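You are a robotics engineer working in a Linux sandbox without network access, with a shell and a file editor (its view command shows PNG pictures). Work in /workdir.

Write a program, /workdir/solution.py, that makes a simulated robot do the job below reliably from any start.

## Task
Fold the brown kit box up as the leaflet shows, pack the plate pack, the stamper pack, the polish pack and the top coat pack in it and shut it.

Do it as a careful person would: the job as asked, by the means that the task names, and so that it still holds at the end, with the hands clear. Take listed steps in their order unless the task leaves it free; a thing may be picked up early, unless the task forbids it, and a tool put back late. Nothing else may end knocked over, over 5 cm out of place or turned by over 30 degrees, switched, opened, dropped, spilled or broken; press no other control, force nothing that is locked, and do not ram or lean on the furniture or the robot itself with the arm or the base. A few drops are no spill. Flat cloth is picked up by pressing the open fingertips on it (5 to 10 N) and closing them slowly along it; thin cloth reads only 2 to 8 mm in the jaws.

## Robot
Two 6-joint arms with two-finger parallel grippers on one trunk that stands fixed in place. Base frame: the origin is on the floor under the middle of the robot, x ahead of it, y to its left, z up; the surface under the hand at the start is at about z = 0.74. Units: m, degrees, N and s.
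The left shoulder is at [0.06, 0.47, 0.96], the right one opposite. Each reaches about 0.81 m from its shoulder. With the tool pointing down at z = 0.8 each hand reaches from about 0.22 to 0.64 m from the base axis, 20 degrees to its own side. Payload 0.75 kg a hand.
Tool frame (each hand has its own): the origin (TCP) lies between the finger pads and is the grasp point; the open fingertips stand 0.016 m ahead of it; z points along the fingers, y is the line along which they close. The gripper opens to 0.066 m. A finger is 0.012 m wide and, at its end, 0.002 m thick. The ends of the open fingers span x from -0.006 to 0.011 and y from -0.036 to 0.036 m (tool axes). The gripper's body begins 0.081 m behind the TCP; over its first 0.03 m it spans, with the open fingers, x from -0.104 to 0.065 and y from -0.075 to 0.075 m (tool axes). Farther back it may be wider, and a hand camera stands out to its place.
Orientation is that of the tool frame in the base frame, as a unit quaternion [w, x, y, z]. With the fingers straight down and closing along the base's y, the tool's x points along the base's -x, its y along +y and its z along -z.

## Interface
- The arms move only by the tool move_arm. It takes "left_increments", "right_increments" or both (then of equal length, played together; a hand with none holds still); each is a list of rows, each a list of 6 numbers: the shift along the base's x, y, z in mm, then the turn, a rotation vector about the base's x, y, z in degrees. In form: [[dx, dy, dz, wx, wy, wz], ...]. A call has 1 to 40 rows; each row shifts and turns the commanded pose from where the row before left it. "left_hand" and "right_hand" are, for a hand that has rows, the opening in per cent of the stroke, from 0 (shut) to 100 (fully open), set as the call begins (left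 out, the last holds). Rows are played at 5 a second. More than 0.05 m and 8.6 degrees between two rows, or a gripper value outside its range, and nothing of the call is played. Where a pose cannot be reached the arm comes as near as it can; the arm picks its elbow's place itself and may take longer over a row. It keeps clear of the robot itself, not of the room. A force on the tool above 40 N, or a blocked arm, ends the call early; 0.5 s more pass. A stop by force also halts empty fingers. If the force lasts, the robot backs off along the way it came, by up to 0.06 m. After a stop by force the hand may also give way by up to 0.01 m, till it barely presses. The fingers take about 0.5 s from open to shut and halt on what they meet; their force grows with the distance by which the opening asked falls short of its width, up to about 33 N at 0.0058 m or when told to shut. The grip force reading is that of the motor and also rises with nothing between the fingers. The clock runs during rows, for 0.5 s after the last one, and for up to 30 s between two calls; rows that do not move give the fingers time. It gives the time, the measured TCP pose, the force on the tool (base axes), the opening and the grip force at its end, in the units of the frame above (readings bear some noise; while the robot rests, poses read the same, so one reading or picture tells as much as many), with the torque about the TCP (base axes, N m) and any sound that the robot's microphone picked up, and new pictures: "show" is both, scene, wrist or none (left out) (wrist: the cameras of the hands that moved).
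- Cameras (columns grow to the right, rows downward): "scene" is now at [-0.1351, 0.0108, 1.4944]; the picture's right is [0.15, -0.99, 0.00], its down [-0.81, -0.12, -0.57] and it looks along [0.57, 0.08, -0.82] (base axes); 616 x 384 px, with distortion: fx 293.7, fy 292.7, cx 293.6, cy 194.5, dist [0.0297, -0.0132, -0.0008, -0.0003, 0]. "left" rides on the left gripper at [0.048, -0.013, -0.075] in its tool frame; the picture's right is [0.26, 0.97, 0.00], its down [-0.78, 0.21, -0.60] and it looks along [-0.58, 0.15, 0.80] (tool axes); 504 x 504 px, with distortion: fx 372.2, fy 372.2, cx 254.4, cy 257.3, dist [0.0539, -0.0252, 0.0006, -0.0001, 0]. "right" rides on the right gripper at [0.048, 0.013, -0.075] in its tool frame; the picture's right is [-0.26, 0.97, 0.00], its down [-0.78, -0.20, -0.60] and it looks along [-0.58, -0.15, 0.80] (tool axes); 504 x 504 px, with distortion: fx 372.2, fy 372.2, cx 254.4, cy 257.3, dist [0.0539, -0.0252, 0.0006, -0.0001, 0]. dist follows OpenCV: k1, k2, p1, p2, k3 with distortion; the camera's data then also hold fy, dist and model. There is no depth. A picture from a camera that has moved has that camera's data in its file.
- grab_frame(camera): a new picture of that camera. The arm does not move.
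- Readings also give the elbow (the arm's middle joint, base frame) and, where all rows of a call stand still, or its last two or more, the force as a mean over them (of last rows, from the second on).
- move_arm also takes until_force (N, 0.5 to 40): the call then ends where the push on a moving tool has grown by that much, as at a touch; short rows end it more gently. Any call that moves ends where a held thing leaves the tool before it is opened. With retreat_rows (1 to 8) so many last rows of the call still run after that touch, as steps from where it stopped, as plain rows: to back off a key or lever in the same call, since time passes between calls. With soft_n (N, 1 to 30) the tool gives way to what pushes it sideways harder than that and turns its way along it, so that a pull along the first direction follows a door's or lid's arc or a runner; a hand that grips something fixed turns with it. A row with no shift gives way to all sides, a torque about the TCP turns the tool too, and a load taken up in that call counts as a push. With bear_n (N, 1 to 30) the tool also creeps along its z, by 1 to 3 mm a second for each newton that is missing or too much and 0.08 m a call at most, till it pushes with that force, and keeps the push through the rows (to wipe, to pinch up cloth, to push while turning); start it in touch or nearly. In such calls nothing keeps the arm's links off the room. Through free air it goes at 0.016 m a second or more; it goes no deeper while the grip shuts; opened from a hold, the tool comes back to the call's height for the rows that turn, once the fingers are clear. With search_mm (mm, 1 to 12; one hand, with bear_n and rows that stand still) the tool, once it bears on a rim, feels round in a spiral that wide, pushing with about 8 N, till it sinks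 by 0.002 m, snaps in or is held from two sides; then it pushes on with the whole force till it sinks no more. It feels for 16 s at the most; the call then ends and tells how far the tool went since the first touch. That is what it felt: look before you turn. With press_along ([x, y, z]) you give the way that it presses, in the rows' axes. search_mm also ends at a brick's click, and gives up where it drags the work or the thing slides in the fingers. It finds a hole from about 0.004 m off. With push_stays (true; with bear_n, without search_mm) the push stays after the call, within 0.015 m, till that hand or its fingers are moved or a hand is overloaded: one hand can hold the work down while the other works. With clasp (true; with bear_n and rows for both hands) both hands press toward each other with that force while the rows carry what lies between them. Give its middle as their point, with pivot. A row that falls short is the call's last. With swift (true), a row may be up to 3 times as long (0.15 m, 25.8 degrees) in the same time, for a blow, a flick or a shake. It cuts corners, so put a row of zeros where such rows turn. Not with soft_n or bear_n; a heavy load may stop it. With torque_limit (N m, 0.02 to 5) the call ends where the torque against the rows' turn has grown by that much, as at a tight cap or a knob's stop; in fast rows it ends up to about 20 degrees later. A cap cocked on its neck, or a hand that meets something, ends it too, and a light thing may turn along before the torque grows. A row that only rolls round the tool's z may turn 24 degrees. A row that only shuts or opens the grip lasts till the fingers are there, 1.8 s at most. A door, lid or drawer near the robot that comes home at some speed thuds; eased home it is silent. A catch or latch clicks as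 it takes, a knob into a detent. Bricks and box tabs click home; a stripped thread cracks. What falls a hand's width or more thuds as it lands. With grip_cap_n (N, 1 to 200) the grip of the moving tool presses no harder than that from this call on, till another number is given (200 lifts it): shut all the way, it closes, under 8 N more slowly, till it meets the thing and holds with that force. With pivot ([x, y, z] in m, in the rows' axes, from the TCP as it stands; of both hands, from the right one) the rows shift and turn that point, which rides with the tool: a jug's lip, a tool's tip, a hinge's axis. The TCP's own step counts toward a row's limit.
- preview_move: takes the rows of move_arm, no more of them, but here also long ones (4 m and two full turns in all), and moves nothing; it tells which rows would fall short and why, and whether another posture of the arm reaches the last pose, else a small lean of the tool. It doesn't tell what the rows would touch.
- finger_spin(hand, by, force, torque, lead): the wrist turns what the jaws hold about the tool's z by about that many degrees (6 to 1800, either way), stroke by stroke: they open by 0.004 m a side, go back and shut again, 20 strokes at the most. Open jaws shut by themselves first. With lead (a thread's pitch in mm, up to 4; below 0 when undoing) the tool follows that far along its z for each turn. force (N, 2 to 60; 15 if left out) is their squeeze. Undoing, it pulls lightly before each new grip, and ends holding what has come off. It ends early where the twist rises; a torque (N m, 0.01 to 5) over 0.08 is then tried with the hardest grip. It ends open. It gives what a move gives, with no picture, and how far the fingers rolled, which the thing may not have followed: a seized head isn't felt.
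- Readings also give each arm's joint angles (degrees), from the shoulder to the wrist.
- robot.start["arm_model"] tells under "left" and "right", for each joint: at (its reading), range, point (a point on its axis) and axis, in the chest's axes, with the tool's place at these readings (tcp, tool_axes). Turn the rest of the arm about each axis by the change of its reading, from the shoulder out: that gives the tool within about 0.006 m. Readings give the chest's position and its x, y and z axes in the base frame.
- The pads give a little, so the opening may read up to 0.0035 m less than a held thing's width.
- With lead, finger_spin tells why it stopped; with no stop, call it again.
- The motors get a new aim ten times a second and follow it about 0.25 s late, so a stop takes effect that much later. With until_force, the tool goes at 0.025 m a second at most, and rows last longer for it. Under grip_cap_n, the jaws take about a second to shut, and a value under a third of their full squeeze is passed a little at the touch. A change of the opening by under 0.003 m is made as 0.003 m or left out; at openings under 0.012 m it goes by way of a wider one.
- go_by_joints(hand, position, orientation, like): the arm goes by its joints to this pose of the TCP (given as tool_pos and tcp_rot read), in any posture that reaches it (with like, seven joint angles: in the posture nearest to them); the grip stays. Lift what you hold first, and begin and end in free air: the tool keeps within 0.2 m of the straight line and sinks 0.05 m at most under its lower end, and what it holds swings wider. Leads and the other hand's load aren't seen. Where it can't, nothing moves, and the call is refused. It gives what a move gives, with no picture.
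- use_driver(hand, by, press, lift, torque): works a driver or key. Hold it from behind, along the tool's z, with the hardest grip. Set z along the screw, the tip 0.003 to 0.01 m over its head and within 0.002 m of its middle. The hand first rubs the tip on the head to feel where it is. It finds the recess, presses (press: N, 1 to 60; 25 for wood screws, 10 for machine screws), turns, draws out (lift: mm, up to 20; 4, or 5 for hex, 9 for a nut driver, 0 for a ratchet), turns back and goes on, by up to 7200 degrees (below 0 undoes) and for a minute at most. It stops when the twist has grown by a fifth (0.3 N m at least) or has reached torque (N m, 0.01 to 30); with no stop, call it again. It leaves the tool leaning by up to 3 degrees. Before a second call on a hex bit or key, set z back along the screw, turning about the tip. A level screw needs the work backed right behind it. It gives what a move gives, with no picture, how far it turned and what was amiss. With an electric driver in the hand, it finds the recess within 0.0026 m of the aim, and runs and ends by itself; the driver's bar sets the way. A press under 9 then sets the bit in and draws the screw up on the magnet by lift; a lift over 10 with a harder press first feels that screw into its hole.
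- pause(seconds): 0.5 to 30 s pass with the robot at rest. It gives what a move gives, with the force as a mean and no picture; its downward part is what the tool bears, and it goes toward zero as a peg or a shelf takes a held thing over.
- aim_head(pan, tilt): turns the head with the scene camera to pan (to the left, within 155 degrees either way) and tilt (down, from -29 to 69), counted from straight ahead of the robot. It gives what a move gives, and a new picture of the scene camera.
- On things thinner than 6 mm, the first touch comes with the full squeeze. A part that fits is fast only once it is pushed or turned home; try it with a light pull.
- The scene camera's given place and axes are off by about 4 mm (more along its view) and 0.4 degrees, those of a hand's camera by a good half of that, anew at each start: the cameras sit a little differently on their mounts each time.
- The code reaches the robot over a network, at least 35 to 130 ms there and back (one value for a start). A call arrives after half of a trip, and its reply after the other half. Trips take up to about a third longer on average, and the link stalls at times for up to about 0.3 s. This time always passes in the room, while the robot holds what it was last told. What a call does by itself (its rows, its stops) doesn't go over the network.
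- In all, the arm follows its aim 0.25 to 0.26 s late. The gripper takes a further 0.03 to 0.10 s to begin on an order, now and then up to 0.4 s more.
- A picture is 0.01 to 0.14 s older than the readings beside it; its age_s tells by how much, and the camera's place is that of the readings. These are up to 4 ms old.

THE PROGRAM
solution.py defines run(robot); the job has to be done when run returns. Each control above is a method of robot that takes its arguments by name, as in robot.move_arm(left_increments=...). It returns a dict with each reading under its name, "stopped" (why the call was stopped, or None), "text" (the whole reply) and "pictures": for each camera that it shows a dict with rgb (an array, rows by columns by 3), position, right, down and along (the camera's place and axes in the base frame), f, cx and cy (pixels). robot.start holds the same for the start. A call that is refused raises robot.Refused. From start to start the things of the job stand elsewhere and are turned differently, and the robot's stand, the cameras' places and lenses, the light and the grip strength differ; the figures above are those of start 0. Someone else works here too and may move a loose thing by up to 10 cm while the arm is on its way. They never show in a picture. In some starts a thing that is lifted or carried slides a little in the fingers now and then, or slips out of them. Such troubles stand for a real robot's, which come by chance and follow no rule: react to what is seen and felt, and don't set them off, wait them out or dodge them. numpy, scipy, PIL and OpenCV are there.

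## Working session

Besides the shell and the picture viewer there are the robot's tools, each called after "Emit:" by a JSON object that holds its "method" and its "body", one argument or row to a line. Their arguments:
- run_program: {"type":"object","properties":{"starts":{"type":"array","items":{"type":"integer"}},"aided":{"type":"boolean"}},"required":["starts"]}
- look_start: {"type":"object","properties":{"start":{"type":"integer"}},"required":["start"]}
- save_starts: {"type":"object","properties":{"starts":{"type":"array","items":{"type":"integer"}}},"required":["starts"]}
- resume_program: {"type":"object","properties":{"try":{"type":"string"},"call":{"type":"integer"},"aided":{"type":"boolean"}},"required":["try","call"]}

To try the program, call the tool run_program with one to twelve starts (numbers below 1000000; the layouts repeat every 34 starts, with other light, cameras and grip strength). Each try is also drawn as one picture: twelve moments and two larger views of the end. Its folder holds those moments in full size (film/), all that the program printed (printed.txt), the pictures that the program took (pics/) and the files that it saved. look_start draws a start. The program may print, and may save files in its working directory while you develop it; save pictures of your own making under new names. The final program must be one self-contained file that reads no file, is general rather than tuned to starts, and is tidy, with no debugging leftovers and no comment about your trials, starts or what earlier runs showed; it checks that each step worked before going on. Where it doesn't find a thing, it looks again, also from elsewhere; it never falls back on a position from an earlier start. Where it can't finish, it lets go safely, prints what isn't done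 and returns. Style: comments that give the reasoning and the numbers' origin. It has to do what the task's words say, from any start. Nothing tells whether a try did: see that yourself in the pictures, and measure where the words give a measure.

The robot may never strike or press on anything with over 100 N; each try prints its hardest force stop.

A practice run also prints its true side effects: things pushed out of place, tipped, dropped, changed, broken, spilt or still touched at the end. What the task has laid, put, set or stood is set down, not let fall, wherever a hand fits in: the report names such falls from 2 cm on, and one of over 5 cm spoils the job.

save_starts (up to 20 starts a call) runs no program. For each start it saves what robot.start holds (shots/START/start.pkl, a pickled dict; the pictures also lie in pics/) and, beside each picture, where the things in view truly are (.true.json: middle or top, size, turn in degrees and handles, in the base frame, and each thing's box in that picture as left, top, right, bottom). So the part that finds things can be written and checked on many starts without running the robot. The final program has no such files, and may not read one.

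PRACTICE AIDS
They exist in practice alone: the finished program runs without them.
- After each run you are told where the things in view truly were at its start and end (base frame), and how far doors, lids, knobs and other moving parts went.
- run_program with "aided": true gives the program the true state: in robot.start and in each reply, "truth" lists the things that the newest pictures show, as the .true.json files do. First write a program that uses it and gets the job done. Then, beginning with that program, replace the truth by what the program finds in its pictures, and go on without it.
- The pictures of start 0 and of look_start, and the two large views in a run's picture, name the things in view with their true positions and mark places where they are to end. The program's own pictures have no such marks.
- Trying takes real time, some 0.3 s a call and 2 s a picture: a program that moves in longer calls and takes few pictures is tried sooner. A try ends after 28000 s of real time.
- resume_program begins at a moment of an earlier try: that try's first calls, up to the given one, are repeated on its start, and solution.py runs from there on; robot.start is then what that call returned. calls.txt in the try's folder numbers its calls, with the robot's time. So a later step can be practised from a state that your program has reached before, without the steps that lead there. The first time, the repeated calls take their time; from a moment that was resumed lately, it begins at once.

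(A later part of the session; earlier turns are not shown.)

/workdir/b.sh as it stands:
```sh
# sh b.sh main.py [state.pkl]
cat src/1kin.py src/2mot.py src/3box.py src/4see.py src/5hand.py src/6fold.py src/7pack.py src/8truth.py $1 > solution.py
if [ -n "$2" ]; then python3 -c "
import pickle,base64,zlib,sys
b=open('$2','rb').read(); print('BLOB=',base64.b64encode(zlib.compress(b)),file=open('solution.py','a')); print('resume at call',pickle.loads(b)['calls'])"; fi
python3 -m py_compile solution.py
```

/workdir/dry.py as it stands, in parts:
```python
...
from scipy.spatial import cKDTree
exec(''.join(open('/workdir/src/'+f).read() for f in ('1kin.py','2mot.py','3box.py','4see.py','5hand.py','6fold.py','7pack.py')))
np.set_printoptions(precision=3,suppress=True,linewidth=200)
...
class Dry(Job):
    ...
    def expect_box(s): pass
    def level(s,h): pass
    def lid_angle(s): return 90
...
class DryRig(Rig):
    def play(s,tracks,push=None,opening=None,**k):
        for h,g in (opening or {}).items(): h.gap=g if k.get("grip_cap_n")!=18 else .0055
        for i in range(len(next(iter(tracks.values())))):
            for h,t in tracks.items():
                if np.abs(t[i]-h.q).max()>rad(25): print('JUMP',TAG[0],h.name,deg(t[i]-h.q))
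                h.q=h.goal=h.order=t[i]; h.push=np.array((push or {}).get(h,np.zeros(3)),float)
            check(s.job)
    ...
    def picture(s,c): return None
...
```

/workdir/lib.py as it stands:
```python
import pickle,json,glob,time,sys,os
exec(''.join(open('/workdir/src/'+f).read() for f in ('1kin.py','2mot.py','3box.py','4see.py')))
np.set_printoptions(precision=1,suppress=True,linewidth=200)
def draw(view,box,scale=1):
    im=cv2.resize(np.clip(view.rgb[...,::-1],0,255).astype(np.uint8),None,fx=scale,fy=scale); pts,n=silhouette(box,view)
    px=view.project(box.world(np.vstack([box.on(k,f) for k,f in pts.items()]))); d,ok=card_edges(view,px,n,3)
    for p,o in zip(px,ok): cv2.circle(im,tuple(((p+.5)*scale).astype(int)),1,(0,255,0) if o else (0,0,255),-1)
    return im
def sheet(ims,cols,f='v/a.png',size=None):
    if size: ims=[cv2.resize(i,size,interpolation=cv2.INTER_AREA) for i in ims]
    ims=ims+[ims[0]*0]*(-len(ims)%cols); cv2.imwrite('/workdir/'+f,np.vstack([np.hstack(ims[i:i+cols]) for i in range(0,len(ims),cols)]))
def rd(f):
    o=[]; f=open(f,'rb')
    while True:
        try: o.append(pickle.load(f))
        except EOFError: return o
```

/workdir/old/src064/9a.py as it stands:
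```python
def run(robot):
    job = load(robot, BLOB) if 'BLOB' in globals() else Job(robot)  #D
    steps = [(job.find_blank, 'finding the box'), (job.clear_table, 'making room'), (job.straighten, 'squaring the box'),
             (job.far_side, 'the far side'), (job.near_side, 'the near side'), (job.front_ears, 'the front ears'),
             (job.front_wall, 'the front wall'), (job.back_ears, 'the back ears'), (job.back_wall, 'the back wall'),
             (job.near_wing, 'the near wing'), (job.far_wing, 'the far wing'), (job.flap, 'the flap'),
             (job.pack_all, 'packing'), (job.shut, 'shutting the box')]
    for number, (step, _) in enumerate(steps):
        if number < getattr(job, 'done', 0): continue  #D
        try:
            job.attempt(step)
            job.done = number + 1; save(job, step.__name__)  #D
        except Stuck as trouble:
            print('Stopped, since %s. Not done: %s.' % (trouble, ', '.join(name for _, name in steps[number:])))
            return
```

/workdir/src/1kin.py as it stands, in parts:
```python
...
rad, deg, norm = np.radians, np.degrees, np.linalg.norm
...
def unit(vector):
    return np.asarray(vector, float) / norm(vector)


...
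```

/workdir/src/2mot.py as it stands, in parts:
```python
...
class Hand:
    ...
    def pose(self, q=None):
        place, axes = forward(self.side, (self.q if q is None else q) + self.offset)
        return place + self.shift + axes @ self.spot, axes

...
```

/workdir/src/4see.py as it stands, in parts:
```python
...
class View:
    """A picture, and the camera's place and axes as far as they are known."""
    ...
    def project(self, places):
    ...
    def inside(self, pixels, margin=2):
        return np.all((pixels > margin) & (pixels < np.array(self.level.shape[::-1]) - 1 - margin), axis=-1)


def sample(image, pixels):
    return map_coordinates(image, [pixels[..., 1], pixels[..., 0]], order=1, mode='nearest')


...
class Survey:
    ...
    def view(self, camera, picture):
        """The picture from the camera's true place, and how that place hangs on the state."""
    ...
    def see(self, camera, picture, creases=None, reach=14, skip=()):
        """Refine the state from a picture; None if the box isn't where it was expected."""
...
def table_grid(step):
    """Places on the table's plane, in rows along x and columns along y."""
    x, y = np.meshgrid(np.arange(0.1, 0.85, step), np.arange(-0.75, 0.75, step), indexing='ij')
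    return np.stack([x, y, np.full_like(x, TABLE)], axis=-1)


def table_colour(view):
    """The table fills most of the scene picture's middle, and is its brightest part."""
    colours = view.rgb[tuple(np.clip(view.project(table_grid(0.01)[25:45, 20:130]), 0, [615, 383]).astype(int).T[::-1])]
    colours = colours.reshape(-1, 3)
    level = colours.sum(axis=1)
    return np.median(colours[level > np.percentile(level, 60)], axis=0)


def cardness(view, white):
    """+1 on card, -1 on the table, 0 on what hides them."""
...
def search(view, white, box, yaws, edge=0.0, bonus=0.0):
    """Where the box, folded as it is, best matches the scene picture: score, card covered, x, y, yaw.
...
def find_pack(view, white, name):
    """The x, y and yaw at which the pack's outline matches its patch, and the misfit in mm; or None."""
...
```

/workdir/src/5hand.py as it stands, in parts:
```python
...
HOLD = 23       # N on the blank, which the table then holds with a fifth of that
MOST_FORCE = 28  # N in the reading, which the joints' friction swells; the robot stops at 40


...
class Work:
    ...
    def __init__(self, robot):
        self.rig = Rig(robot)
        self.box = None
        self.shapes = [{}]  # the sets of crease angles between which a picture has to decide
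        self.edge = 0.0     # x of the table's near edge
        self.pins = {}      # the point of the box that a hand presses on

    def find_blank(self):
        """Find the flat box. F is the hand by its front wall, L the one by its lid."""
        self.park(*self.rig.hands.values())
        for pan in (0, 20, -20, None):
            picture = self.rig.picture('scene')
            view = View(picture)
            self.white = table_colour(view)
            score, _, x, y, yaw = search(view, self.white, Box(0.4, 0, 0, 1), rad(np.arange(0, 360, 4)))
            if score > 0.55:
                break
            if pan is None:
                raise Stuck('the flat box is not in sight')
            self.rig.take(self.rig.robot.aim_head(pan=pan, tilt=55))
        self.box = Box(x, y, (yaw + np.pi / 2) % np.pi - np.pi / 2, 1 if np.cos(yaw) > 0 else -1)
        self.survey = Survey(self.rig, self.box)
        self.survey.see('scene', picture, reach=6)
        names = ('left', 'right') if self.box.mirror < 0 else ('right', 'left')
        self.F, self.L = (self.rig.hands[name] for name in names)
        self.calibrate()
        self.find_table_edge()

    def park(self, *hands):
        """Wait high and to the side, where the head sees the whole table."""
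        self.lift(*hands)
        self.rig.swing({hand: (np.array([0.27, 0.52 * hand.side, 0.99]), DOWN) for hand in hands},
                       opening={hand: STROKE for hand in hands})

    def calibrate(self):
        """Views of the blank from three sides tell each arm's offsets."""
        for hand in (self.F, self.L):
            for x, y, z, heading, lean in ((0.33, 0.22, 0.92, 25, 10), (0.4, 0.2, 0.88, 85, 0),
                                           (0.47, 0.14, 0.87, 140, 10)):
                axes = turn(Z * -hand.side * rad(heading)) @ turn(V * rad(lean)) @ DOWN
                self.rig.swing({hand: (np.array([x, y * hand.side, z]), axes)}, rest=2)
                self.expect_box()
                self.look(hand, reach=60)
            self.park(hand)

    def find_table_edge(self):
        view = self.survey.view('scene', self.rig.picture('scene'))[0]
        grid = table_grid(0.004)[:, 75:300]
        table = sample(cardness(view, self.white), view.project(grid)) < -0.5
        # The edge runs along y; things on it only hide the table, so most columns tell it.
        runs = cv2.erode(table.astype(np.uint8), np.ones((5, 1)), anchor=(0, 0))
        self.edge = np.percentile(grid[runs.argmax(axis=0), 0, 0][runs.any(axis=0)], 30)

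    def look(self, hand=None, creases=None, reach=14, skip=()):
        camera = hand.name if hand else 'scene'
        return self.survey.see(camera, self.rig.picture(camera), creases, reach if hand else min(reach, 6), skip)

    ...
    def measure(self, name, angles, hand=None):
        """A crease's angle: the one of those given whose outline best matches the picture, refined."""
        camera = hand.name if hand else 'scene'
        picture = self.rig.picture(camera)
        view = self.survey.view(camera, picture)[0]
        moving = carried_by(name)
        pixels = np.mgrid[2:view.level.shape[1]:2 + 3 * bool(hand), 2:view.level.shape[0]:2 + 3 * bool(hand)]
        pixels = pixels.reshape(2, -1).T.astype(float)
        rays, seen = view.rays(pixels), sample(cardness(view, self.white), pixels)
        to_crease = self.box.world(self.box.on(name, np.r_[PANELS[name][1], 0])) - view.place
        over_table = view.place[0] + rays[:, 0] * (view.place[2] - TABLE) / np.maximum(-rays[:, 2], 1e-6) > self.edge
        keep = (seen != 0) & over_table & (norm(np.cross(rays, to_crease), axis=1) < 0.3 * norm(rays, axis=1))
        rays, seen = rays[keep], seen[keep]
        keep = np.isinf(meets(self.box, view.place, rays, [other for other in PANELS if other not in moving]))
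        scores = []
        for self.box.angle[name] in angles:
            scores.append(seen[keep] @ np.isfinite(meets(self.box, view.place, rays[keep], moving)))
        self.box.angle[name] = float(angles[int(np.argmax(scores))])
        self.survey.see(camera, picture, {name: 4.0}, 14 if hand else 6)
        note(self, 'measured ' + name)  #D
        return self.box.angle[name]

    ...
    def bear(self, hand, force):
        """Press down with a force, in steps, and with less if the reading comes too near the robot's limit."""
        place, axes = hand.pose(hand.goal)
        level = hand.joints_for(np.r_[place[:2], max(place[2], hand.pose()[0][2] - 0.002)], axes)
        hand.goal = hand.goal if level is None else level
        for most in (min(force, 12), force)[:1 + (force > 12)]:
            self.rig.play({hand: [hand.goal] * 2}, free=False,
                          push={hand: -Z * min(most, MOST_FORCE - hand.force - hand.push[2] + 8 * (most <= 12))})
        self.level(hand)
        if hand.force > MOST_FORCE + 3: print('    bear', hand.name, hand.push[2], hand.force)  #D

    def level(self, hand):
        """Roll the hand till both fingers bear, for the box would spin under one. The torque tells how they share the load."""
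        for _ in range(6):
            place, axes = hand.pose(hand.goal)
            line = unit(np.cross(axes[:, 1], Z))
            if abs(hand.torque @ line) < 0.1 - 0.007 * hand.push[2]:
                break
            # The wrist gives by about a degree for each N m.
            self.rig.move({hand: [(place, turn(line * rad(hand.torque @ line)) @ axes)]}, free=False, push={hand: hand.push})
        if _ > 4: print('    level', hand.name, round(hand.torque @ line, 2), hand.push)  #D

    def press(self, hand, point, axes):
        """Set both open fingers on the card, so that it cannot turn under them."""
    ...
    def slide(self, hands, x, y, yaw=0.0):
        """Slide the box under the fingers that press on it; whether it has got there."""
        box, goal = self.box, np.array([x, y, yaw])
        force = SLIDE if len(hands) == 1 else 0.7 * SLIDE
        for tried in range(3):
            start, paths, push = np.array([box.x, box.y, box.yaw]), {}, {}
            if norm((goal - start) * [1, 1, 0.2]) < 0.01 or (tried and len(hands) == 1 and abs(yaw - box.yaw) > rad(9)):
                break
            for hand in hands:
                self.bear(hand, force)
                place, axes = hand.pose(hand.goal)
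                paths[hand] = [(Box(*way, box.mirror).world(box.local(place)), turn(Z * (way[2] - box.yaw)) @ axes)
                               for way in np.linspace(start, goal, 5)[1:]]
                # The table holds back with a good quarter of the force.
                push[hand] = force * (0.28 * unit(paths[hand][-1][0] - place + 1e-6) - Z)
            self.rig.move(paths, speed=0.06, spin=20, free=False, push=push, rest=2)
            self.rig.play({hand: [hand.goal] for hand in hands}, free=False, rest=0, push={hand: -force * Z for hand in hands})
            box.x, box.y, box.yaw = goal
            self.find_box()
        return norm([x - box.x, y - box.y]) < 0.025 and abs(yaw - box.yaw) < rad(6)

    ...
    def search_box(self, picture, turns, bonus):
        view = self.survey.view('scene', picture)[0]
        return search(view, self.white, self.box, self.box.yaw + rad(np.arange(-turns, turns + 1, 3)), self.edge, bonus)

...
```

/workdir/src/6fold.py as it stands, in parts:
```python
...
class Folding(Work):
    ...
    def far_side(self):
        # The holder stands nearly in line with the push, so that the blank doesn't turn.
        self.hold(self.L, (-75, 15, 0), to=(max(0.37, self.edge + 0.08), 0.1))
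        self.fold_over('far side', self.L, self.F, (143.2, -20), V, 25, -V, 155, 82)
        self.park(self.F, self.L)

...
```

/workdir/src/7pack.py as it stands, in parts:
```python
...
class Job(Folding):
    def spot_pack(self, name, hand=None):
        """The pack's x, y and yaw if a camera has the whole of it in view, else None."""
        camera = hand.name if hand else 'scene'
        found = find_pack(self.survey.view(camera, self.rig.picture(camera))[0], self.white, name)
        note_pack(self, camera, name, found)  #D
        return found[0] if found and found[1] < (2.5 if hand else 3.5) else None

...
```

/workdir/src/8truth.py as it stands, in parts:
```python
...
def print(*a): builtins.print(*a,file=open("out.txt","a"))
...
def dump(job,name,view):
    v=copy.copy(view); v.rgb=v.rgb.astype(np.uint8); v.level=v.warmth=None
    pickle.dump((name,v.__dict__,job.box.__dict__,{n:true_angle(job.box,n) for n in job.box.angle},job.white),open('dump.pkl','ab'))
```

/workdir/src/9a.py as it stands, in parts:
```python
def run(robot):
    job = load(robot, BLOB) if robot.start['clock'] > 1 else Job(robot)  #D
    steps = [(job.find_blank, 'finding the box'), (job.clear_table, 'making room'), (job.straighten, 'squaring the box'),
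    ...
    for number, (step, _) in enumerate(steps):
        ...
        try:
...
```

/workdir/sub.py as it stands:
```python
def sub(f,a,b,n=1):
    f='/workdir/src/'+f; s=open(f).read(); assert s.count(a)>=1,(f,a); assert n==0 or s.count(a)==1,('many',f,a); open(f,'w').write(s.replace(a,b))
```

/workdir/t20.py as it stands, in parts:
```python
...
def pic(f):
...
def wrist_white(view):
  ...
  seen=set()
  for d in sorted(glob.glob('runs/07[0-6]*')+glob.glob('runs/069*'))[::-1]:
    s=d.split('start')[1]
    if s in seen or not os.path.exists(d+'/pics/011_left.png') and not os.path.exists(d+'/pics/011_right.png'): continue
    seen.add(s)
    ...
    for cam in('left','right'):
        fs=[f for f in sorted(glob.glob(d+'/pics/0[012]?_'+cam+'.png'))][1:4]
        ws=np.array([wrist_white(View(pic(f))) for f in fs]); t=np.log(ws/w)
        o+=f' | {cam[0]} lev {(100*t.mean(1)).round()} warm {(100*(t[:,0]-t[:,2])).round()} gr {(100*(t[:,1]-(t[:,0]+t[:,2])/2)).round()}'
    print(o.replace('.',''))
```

```bash
cd /workdir; cat > p1.py <<'E'
from sub import sub
# per-camera white
sub('4see.py','''def table_colour(view):
    """The table fills most of the scene picture's middle, and is its brightest part."""
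    colours = view.rgb[tuple(np.clip(view.project(table_grid(0.01)[25:45, 20:130]), 0, [615, 383]).astype(int).T[::-1])]
    colours = colours.reshape(-1, 3)
    level = colours.sum(axis=1)
    return np.median(colours[level > np.percentile(level, 60)], axis=0)
''','''def table_colour(view):
    """The white of this camera: the table is the brightest thing that there is much of on the table's plane."""
    pixels = view.project(table_grid(0.004)[62:112, 50:325])
    colours = view.rgb[tuple(pixels[view.inside(pixels)].astype(int).T[::-1])]
    level = colours.sum(axis=1)
    return np.median(colours[level > np.percentile(level, 70)], axis=0)
''')
sub('5hand.py','''        self.edge = 0.0     # x of the table's near edge
''','''        self.edge = 0.0     # x of the table's near edge
        self.white = {}     # the table's colour in each camera
''')
sub('5hand.py','''            self.white = table_colour(view)
            score, _, x, y, yaw = search(view, self.white, ''','''            self.white['scene'] = table_colour(view)
            score, _, x, y, yaw = search(view, self.white['scene'], ''')
sub('5hand.py','''        """Views of the blank from three sides tell each arm's offsets."""
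        for hand in (self.F, self.L):
''','''        """Views of the blank from three sides tell each arm's offsets, and its camera's colour cast."""
        for hand in (self.F, self.L):
            whites = []
''')
sub('5hand.py','''                self.look(hand, reach=60)
            self.park(hand)
''','''                picture = self.rig.picture(hand.name)
                self.survey.see(hand.name, picture, reach=60)
                whites.append(table_colour(View(picture)))
            # The coldest of them has the least card in it.
            self.white[hand.name] = min(whites, key=lambda white: white[0] / white[2])
            self.park(hand)
''')
sub('5hand.py',"sample(cardness(view, self.white), view.project(grid))","sample(cardness(view, self.white['scene']), view.project(grid))")
sub('5hand.py',"sample(cardness(view, self.white), pixels)","sample(cardness(view, self.white[camera]), pixels)")
sub('5hand.py',"return search(view, self.white, self.box,","return search(view, self.white['scene'], self.box,")
sub('7pack.py',"[0], self.white, name)","[0], self.white[camera], name)")
# bearing
sub('5hand.py','''        """Press down with a force, in steps, and with less if the reading comes too near the robot's limit."""
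''','''        """Press down with a force. The motors overcome the joints' friction, which then keeps the force on as they ease off."""
''')
sub('5hand.py','''        for most in (min(force, 12), force)[:1 + (force > 12)]:
            self.rig.play({hand: [hand.goal] * 2}, free=False,
                          push={hand: -Z * min(most, MOST_FORCE - hand.force - hand.push[2] + 8 * (most <= 12))})
        self.level(hand)
        if hand.force > MOST_FORCE + 3: print('    bear', hand.name, hand.push[2], hand.force)  #D
''','''        self.ease(hand)
        for _ in range(4):
            if hand.force < force + FRICTION - 2:
                self.ease(hand, min(12, force + FRICTION - hand.force))
        self.ease(hand, force - hand.force)
        self.level(hand)
        if abs(hand.force - force) > 4: print('    bear', hand.name, force, hand.push[2], hand.force)  #D

    def ease(self, hand, more=0.0):
        """Stand still, pressing so many N more, with the motors in the middle of their friction, where the readings are truest."""
        hand.heading = np.zeros(6)
        self.rig.play({hand: [hand.goal] * 2}, free=False, rest=0, push={hand: hand.push - more * Z})
''')
sub('5hand.py','''        for _ in range(6):
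            place, axes = hand.pose(hand.goal)
            line = unit(np.cross(axes[:, 1], Z))
''','''        seq = []  #D
        for _ in range(6):
            place, axes = hand.pose(hand.goal)
            line = unit(np.cross(axes[:, 1], Z))
            seq.append(round(hand.torque @ line, 2))  #D
''')
sub('5hand.py','''free=False, push={hand: hand.push})
        if _ > 4: print('    level', hand.name, round(hand.torque @ line, 2), hand.push)  #D
''','''free=False, push={hand: hand.push})
            self.ease(hand)
        builtins.print(self.rig.calls, hand.name, round(hand.push[2]), round(hand.force), *seq, file=open('level.txt', 'a'))  #D
''')
sub('5hand.py','''MOST_FORCE = 28  # N in the reading, which the joints' friction swells; the robot stops at 40
''','''FRICTION = 7    # N that the joints' friction takes of a downward push, and adds to its reading
MOST_FORCE = 28  # N in the reading; the robot stops at 40
''')
sub('5hand.py',"if norm((goal - start) * [1, 1, 0.2]) < 0.01 or","if norm((goal - start) * [1, 1, 0.2]) < 0.013 or")
sub('6fold.py',"(-75, 15, 0)","(-62, 15, 0)")
E
python3 t5.py 2>&1 | grep -i far_side; python3 p1.py; sed -i 's/    def level(s,h): pass/    def level(s,h): pass\n    def ease(s,h,m=0): pass/' dry.py; python3 t5.py 2>&1 | cut -c1-260
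```

```text
    bear left 8.399999999999999 0.0 0
    bear right 8.399999999999999 0.0 0
    bear right 23 0.0 0
    bear left 12 0.0 0
    bear left 23 -12.0 0
    bear right 12 0.0 0
    bear right 23 -12.0 0
    bear right 23 -12.0 0
    held [   0.    -172.886    0.921]
    bear left 12 0.0 0
    bear left 23 -12.0 0
    bear left 13 0.0 0
    bear left 12 0.0 0
    bear left 23 -12.0 0
    bear left 23 0.0 0
    bear left 23 0.0 0
    bear left 8.399999999999999 0.0 0
    bear right 8.399999999999999 0.0 0
    bear right 23 -8.399999999999999 0
    bear left 12 0.0 0
    bear left 23 -12.0 0
    bear left 23 -12.0 0
    bear left 12 0.0 0
    bear left 23 -12.0 0
    bear left 13 0.0 0
far_side: hands=31(fold_over/far_side) | near_side: hands=28(fold_over/near_side) F:far side=10(brace/prying) F:far front ear=7(brace/prying) | front_wall: F:near front ear=0(seat_tabs/front_wall) F:far front ear=1(seat_tabs/front_wall) | back_ears: hands=30(e
    bear left 8.399999999999999 0.0 0
    bear right 8.399999999999999 0.0 0
    bear right 23 0.0 0
    bear left 12 0.0 0
    bear left 23 -12.0 0
    bear right 12 0.0 0
    bear right 23 -12.0 0
    bear right 23 -12.0 0
    held [  -0.    -172.886    0.921]
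    bear left 12 0.0 0
    bear left 23 -12.0 0
    bear left 13 0.0 0
    bear left 12 0.0 0
    bear left 23 -12.0 0
    bear left 23 0.0 0
    bear left 23 0.0 0
    bear left 8.399999999999999 0.0 0
    bear right 8.399999999999999 0.0 0
    bear right 23 -8.399999999999999 0
    bear left 12 0.0 0
    bear left 23 -12.0 0
    bear left 23 -12.0 0
    bear left 12 0.0 0
    bear left 23 -12.0 0
    bear left 13 0.0 0
far_side: hands=38(fold_over/far_side) | near_side: hands=28(fold_over/near_side) F:far side=10(brace/prying) F:far front ear=7(brace/prying) | front_ears: JL=2(press/pin) | front_wall: F:near front ear=0(seat_tabs/front_wall) F:far front ear=1(seat_tabs/front
```

```bash
cd /workdir; cat > t22.py <<'E'
from t20 import *
seen=set()
for d in sorted(glob.glob('runs/07[0-6]*')+glob.glob('runs/06[3-9]*'))[::-1]:
    s=d.split('start')[1]
    if s in seen or not os.path.exists(d+'/pics/011_left.png') and not os.path.exists(d+'/pics/011_right.png'): continue
    seen.add(s); o=f'{s:3}'
    for cam in('left','right'):
        vs=[View(pic(f)) for f in sorted(glob.glob(d+'/pics/0[012]?_'+cam+'.png'))[1:4]]
        ref=min((wrist_white(v) for v in vs),key=lambda w:w[0]/w[2]); t=np.log(np.array([table_colour(v) for v in vs])/ref)
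        o+=f' | {cam[0]} lev {(100*t.mean(1)).round()} warm {(100*(t[:,0]-t[:,2])).round()}'
    print(o.replace('.',''))
E
python3 t22.py
```

```text
96  | l lev [-42  -4 -38] warm [38 -3 38] | r lev [ -2  -5 -10] warm [0 1 1]
93  | l lev [ -3  -3 -45] warm [ 0  1 40] | r lev [ -3   5 -42] warm [-0  0 37]
80  | l lev [ -3  -2 -42] warm [ 0 -5 40] | r lev [-19   7 -34] warm [-1  1 40]
78  | l lev [-1 -4 11] warm [0 1 1] | r lev [-49   2 -37] warm [40  0 38]
77  | l lev [ -1 -53 -56] warm [ 0 41 41] | r lev [ -7   1 -33] warm [ 0  1 40]
74  | l lev [-25 -39 -37] warm [ 7 38 39] | r lev [-28 -43 -48] warm [11 35 39]
73  | l lev [ -9  -6 -52] warm [ 1  0 38] | r lev [-11  -7  -7] warm [0 1 1]
72  | l lev [-0 -9 -9] warm [0 1 1] | r lev [-51  11 -34] warm [42  0 40]
71  | l lev [ -0  -5 -45] warm [ 0  1 41] | r lev [ -4  -4 -48] warm [ 0  1 40]
69  | l lev [-43  -7 -51] warm [39 -0 40] | r lev [ -2 -51 -49] warm [-0 40 41]
63  | l lev [-33   1 -49] warm [ 9  0 39] | r lev [ -3 -16 -39] warm [ 0  1 38]
39  | l lev [ -5   3 -40] warm [-0  0 38] | r lev [-5  7 -4] warm [0 1 0]
36  | l lev [ -0 -52 -46] warm [-0 39 40] | r lev [-48  12 -38] warm [40  0 40]
```

```bash
cd /workdir; cat > p1.py <<'E'
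from sub import sub
sub('4see.py','''def table_colour(view):
    """The white of this camera: the table is the brightest thing that there is much of on the table's plane."""
    pixels = view.project(table_grid(0.004)[62:112, 50:325])
    colours = view.rgb[tuple(pixels[view.inside(pixels)].astype(int).T[::-1])]
    level = colours.sum(axis=1)
''','''def table_colour(view, places=None):
    """A camera's white: the table is the brightest thing that there is much of, at these places or in the whole picture."""
    colours = view.rgb.reshape(-1, 3)
    if places is not None:
        pixels = view.project(places)
        colours = view.rgb[tuple(pixels[view.inside(pixels)].astype(int).T[::-1])]
    level = colours.sum(axis=1)
''')
sub('5hand.py',"self.white['scene'] = table_colour(view)","self.white['scene'] = table_colour(view, table_grid(0.01)[25:45, 20:130])")
E
python3 p1.py; python3 t22.py | cut -c1-110; cat > t23.py <<'E'
from t20 import *
d='runs/076_start78'
w=min((table_colour(View(pic(d+'/pics/%03d_right.png'%n))) for n in (16,19,22)),key=lambda w:w[0]/w[2]); print(w)
for n in (98,125,129,132,142):
    f=find_pack(View(pic(d+'/pics/%03d_right.png'%n)),w,'plate' if n==98 else 'stamper'); print(n,f and (f[0][:2]*1000,deg(f[0][2]).round(),round(f[1],2)))
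E
python3 t23.py
```

```text
96  | l lev [ -2  -5 -38] warm [ 0 -0 38] | r lev [-0  1  1] warm [0 1 1]
93  | l lev [ -0   3 -43] warm [-0  1 39] | r lev [ -1   3 -30] warm [-0  0 30]
80  | l lev [-1  8 -8] warm [0 1 0] | r lev [-1 -3 -5] warm [-0  1  7]
78  | l lev [-1  1 15] warm [0 0 0] | r lev [ -1  -2 -22] warm [ 0  0 32]
77  | l lev [ -0  -8 -50] warm [ 0  1 42] | r lev [ -1   4 -16] warm [-0  1 33]
74  | l lev [ -0 -12 -36] warm [-0  1 40] | r lev [ -2 -19 -36] warm [-1  1 34]
73  | l lev [ -1  -6 -51] warm [ 0  1 38] | r lev [-10  -8  -1] warm [ 0  0 -0]
72  | l lev [-0 -3 -7] warm [0 0 0] | r lev [ -1   7 -19] warm [ 0  1 32]
71  | l lev [ -1 -10 -43] warm [ 0  1 41] | r lev [ -1  -2 -10] warm [0 0 2]
69  | l lev [ -1 -16 -51] warm [ 0  1 41] | r lev [ -1 -11 -39] warm [-0  0 38]
63  | l lev [ -4  -2 -50] warm [ 0  0 40] | r lev [-1 -9 -8] warm [0 1 3]
39  | l lev [ -0   3 -40] warm [ 0  0 39] | r lev [-2  4 -1] warm [ 0  0 -0]
36  | l lev [ -1  -9 -46] warm [ 0  0 41] | r lev [ -1 -20 -34] warm [ 0 32 39]
[173.6 177.  171.2]Traceback (most recent call last):
  File "/workdir/t23.py", line 5, in <module>
    f=find_pack(View(pic(d+'/pics/%03d_right.png'%n)),w,'plate' if n==98 else 'stamper'); print(n,f and (f[0][:2]*1000,deg(f[0][2]).round(),round(f[1],2)))
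                     ~~~^^^^^^^^^^^^^^^^^^^^^^^^^^^^
  File "/workdir/t20.py", line 3, in pic
    j=json.load(open(f[:-4]+'.json')); j=j.get('camera',j) if 'position' not in j else j; j['rgb']=cv2.imread(f)[...,::-1]; return j
                ~~~~^^^^^^^^^^^^^^^^
FileNotFoundError: [Errno 2] No such file or directory: 'runs/076_start78/pics/098_right.json'
```

```bash
cd /workdir; ls runs/076_start78/pics | grep right.png | tr '\n' ' '; cat >> t23.py <<'E'
E
sed -i 's/for n in (98,125,129,132,142):/for n in [int(os.path.basename(f)[:3]) for f in sorted(glob.glob(d+"\/pics\/*right.png"))][4:14]:/; s/.plate. if n==98 else .stamper./"stamper"/' t23.py; python3 t23.py
```

```text
000_right.png 016_right.png 019_right.png 022_right.png 1003_right.png 1008_right.png 1011_right.png 1022_right.png 1026_right.png 1029_right.png 1041_right.png 1047_right.png 1050_right.png 1056_right.png 109_right.png 112_right.png 142_right.png 147_right.png 150_right.png 160_right.png 167_right.png 170_right.png 182_right.png 186_right.png 190_right.png 200_right.png 204_right.png 207_right.png 219_right.png 223_right.png 227_right.png 237_right.png 243_right.png 247_right.png 259_right.png 266_right.png 269_right.png 279_right.png 285_right.png 290_right.png 300_right.png 306_right.png 309_right.png 316_right.png 329_right.png 335_right.png 340_right.png 350_right.png 356_right.png 359_right.png 371_right.png 377_right.png 380_right.png 393_right.png 399_right.png 402_right.png 413_right.png 419_right.png 423_right.png 435_right.png 441_right.png 444_right.png 454_right.png 460_right.png 464_right.png 474_right.png 480_right.png 483_right.png 493_right.png 497_right.png 500_right.png 511_right.png 515_right.png 519_right.png 529_right.png 535_right.png 538_right.png 549_right.png 553_right.png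 556_right.png 562_right.png 574_right.png 580_right.png 584_right.png 596_right.png 602_right.png 605_right.png 615_right.png 620_right.png 623_right.png 633_right.png 639_right.png 644_right.png 655_right.png 660_right.png 663_right.png 675_right.png 681_right.png 684_right.png 695_right.png 700_right.png 703_right.png 713_right.png 719_right.png 722_right.png 732_right.png 738_right.png 742_right.png 752_right.png 758_right.png 761_right.png 771_right.png 777_right.png 780_right.png 792_right.png 796_right.png 799_right.png 805_right.png 817_right.png 821_right.png 824_right.png 835_right.png 841_right.png 844_right.png 856_right.png 862_right.png 867_right.png 877_right.png 883_right.png 886_right.png 898_right.png 904_right.png 908_right.png 920_right.png 926_right.png 929_right.png 941_right.png 947_right.png 950_right.png 962_right.png 968_right.png 971_right.png 983_right.png 989_right.png 992_right.png [173.6 177.  171.2]Traceback (most recent call last):
  File "/workdir/t23.py", line 5, in <module>
    f=find_pack(View(pic(d+'/pics/%03d_right.png'%n)),w,"stamper"); print(n,f and (f[0][:2]*1000,deg(f[0][2]).round(),round(f[1],2)))
                     ~~~^^^^^^^^^^^^^^^^^^^^^^^^^^^^
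  File "/workdir/t20.py", line 3, in pic
    j=json.load(open(f[:-4]+'.json')); j=j.get('camera',j) if 'position' not in j else j; j['rgb']=cv2.imread(f)[...,::-1]; return j
                ~~~~^^^^^^^^^^^^^^^^
FileNotFoundError: [Errno 2] No such file or directory: 'runs/076_start78/pics/100_right.json'
```

```bash
cd /workdir; sed -i 's/for n in \[int.*/for n in (109,112,142,147,150,160):/' t23.py; python3 t23.py; cat t12.py; python3 t12.py runs/076*
```

```text
[173.6 177.  171.2]
109 (array([ 575.7, -419.8]), np.float64(145.0), np.float64(0.73))
112 (array([ 580.4, -418.1]), np.float64(146.0), np.float64(0.67))
142 (array([ 587.6, -420.1]), np.float64(148.0), np.float64(0.4))
147 (array([ 586.5, -420.6]), np.float64(-33.0), np.float64(0.41))
150 (array([ 587. , -420.8]), np.float64(148.0), np.float64(0.51))
160 (array([ 587.8, -420.1]), np.float64(-32.0), np.float64(0.42))
import sys,re,glob
for d in sys.argv[1:]:
    try: L=open(d+'/out.txt').read().split('\n')
    except: continue
    o={}; 
    for l in L:
        m=re.search(r'measured (far side|near side|near wing|far wing|flap)',l)
        if m: o[m.group(1)]=o.get(m.group(1),0)+1
        if ' pried' in l: k='front' if 'SAVE front_wall' not in '\n'.join(L[:L.index(l)]) else 'flap0'; o[k]=o.get(k,0)+1
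    print(d[5:],' '.join(f'{k}:{v}' for k,v in o.items()))
076_start69 far side:1 near side:2 front:1 flap0:1 near wing:7 far wing:1 flap:1
076_start71 far side:1 near side:1 front:1 flap0:2 near wing:1 far wing:1 flap:1
076_start72 far side:1 near side:1 front:1 flap0:2 near wing:1 far wing:2 flap:1
076_start73 far side:2 near side:1 front:1 flap0:2 near wing:2 far wing:2 flap:1
076_start74 far side:1 near side:1 front:1 flap0:2 near wing:1 far wing:1 flap:1
076_start77 far side:2 near side:1 front:1 flap0:3 near wing:1 far wing:1 flap:1
076_start78 
076_start80 far side:1 near side:1 front:1 flap0:3 near wing:1 far wing:1 flap:1
076_start93 far side:1 near side:1 front:1 flap0:1 near wing:1 far wing:2 flap:1
076_start96 far side:1 near side:1 front:1 flap0:1 near wing:1 far wing:1 flap:1
```

```bash
cd /workdir; cat t13.py; python3 t13.py back_ears back_wall runs/076_start7[12347] runs/076_start80 | cut -c1-200
```

```text
import sys,re
a,b=sys.argv[1:3]
for d in sys.argv[3:]:
    L=open(d+'/out.txt').read().split('\n')
    c=lambda t:[int(l.split()[0]) for l in L if 'SAVE '+t in l]
    if not c(a): continue
    lo,hi=c(a)[0],(c(b) or [1e9])[0]; print(d[5:]); row=[]
    for l in open(d+'/pry.txt'):
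        n=int(l.split()[0]); p=l.split()[2:]
        if lo<n<hi:
            if float(p[-1].split(',')[1])>9: print('   ',' | '.join(row),'=>',p[0]); row=[]
            else: row.append(f'{p[0]}..{p[len(p)//2]}..{p[-1]}({len(p)})')
076_start71
    -3.0,-0.5..-1.8,-0.1..-1.6,2.3(11) | -5.6,-0.3..-2.2,-0.2..-2.1,0.2(5) => 20.8,36.1
    -2.2,-0.1..-2.2,0.1..-1.8,2.3(10) | -3.7,-0.2..-2.3,-0.0..-2.0,1.2(5) => 16.7,34.4
076_start72
    -2.5,-0.2..1.6,-0.0..1.8,2.0(11) | -1.4,0.2..2.0,0.0..2.2,3.8(4) => 25.6,36.9
    -4.5,-0.1..1.5,0.5..1.7,1.8(11) | 0.7,0.2..1.5,0.0..1.9,1.4(3) => 22.1,34.1
076_start73
    -1.5,0.1..-0.5,0.4..-0.3,2.6(10) | -2.3,0.5..-0.8,0.3..-0.8,1.5(4) => 28.2,38.4
    -2.3,-0.1..-0.9,0.4..-0.7,2.5(8) | -0.5,0.3..-0.4,0.4..-0.4,1.3(4) => 21.8,35.2
076_start74
    -1.1,-0.8..-0.9,-0.6..-0.7,1.5(8) | -1.0,0.3..-1.0,0.3..-1.0,0.3(2) => 21.2,32.2
    1.3,0.1..2.4,0.5..3.3,1.7(9) | 2.1,-0.1..2.7,-0.2..3.0,0.4(5) => 26.1,35.7
076_start77
    -4.2,0.3..0.0,1.1..0.0,2.4(8) | -3.3,0.2..0.1,0.4..0.2,0.8(5) => 25.2,37.2
    -0.3,0.0..-0.4,0.1..-0.3,2.4(6) | -2.8,0.0..-0.1,0.3..-0.1,0.5(5) => 26.3,39.8
    -1.4,-0.2..0.3,0.3..0.6,2.8(8) | -2.3,-0.1..1.0,-0.0..1.4,1.3(7) => 29.0,38.3
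076_start80
    -3.9,-1.1..0.6,-0.3..0.8,1.2(10) | -4.1,-0.5..0.3,-0.4..0.6,-0.3(4) => 23.7,31.7
    0.4,-0.5..1.0,-0.1..0.8,1.2(7) | -5.9,-0.2..1.0,1.3..1.0,1.3(2) => 24.0,32.2
    0.6,0.4..0.7,0.6..0.8,1.6(10) | -3.5,-0.0..0.5,0.0..0.8,0.3(5) => 21.3,35.0
```

```bash
cd /workdir; sed -i 's/for n in job.box.angle},job.white)/for n in job.box.angle},job.white)/' src/8truth.py; sh b.sh src/9a.py
```

```text
(no output)
```

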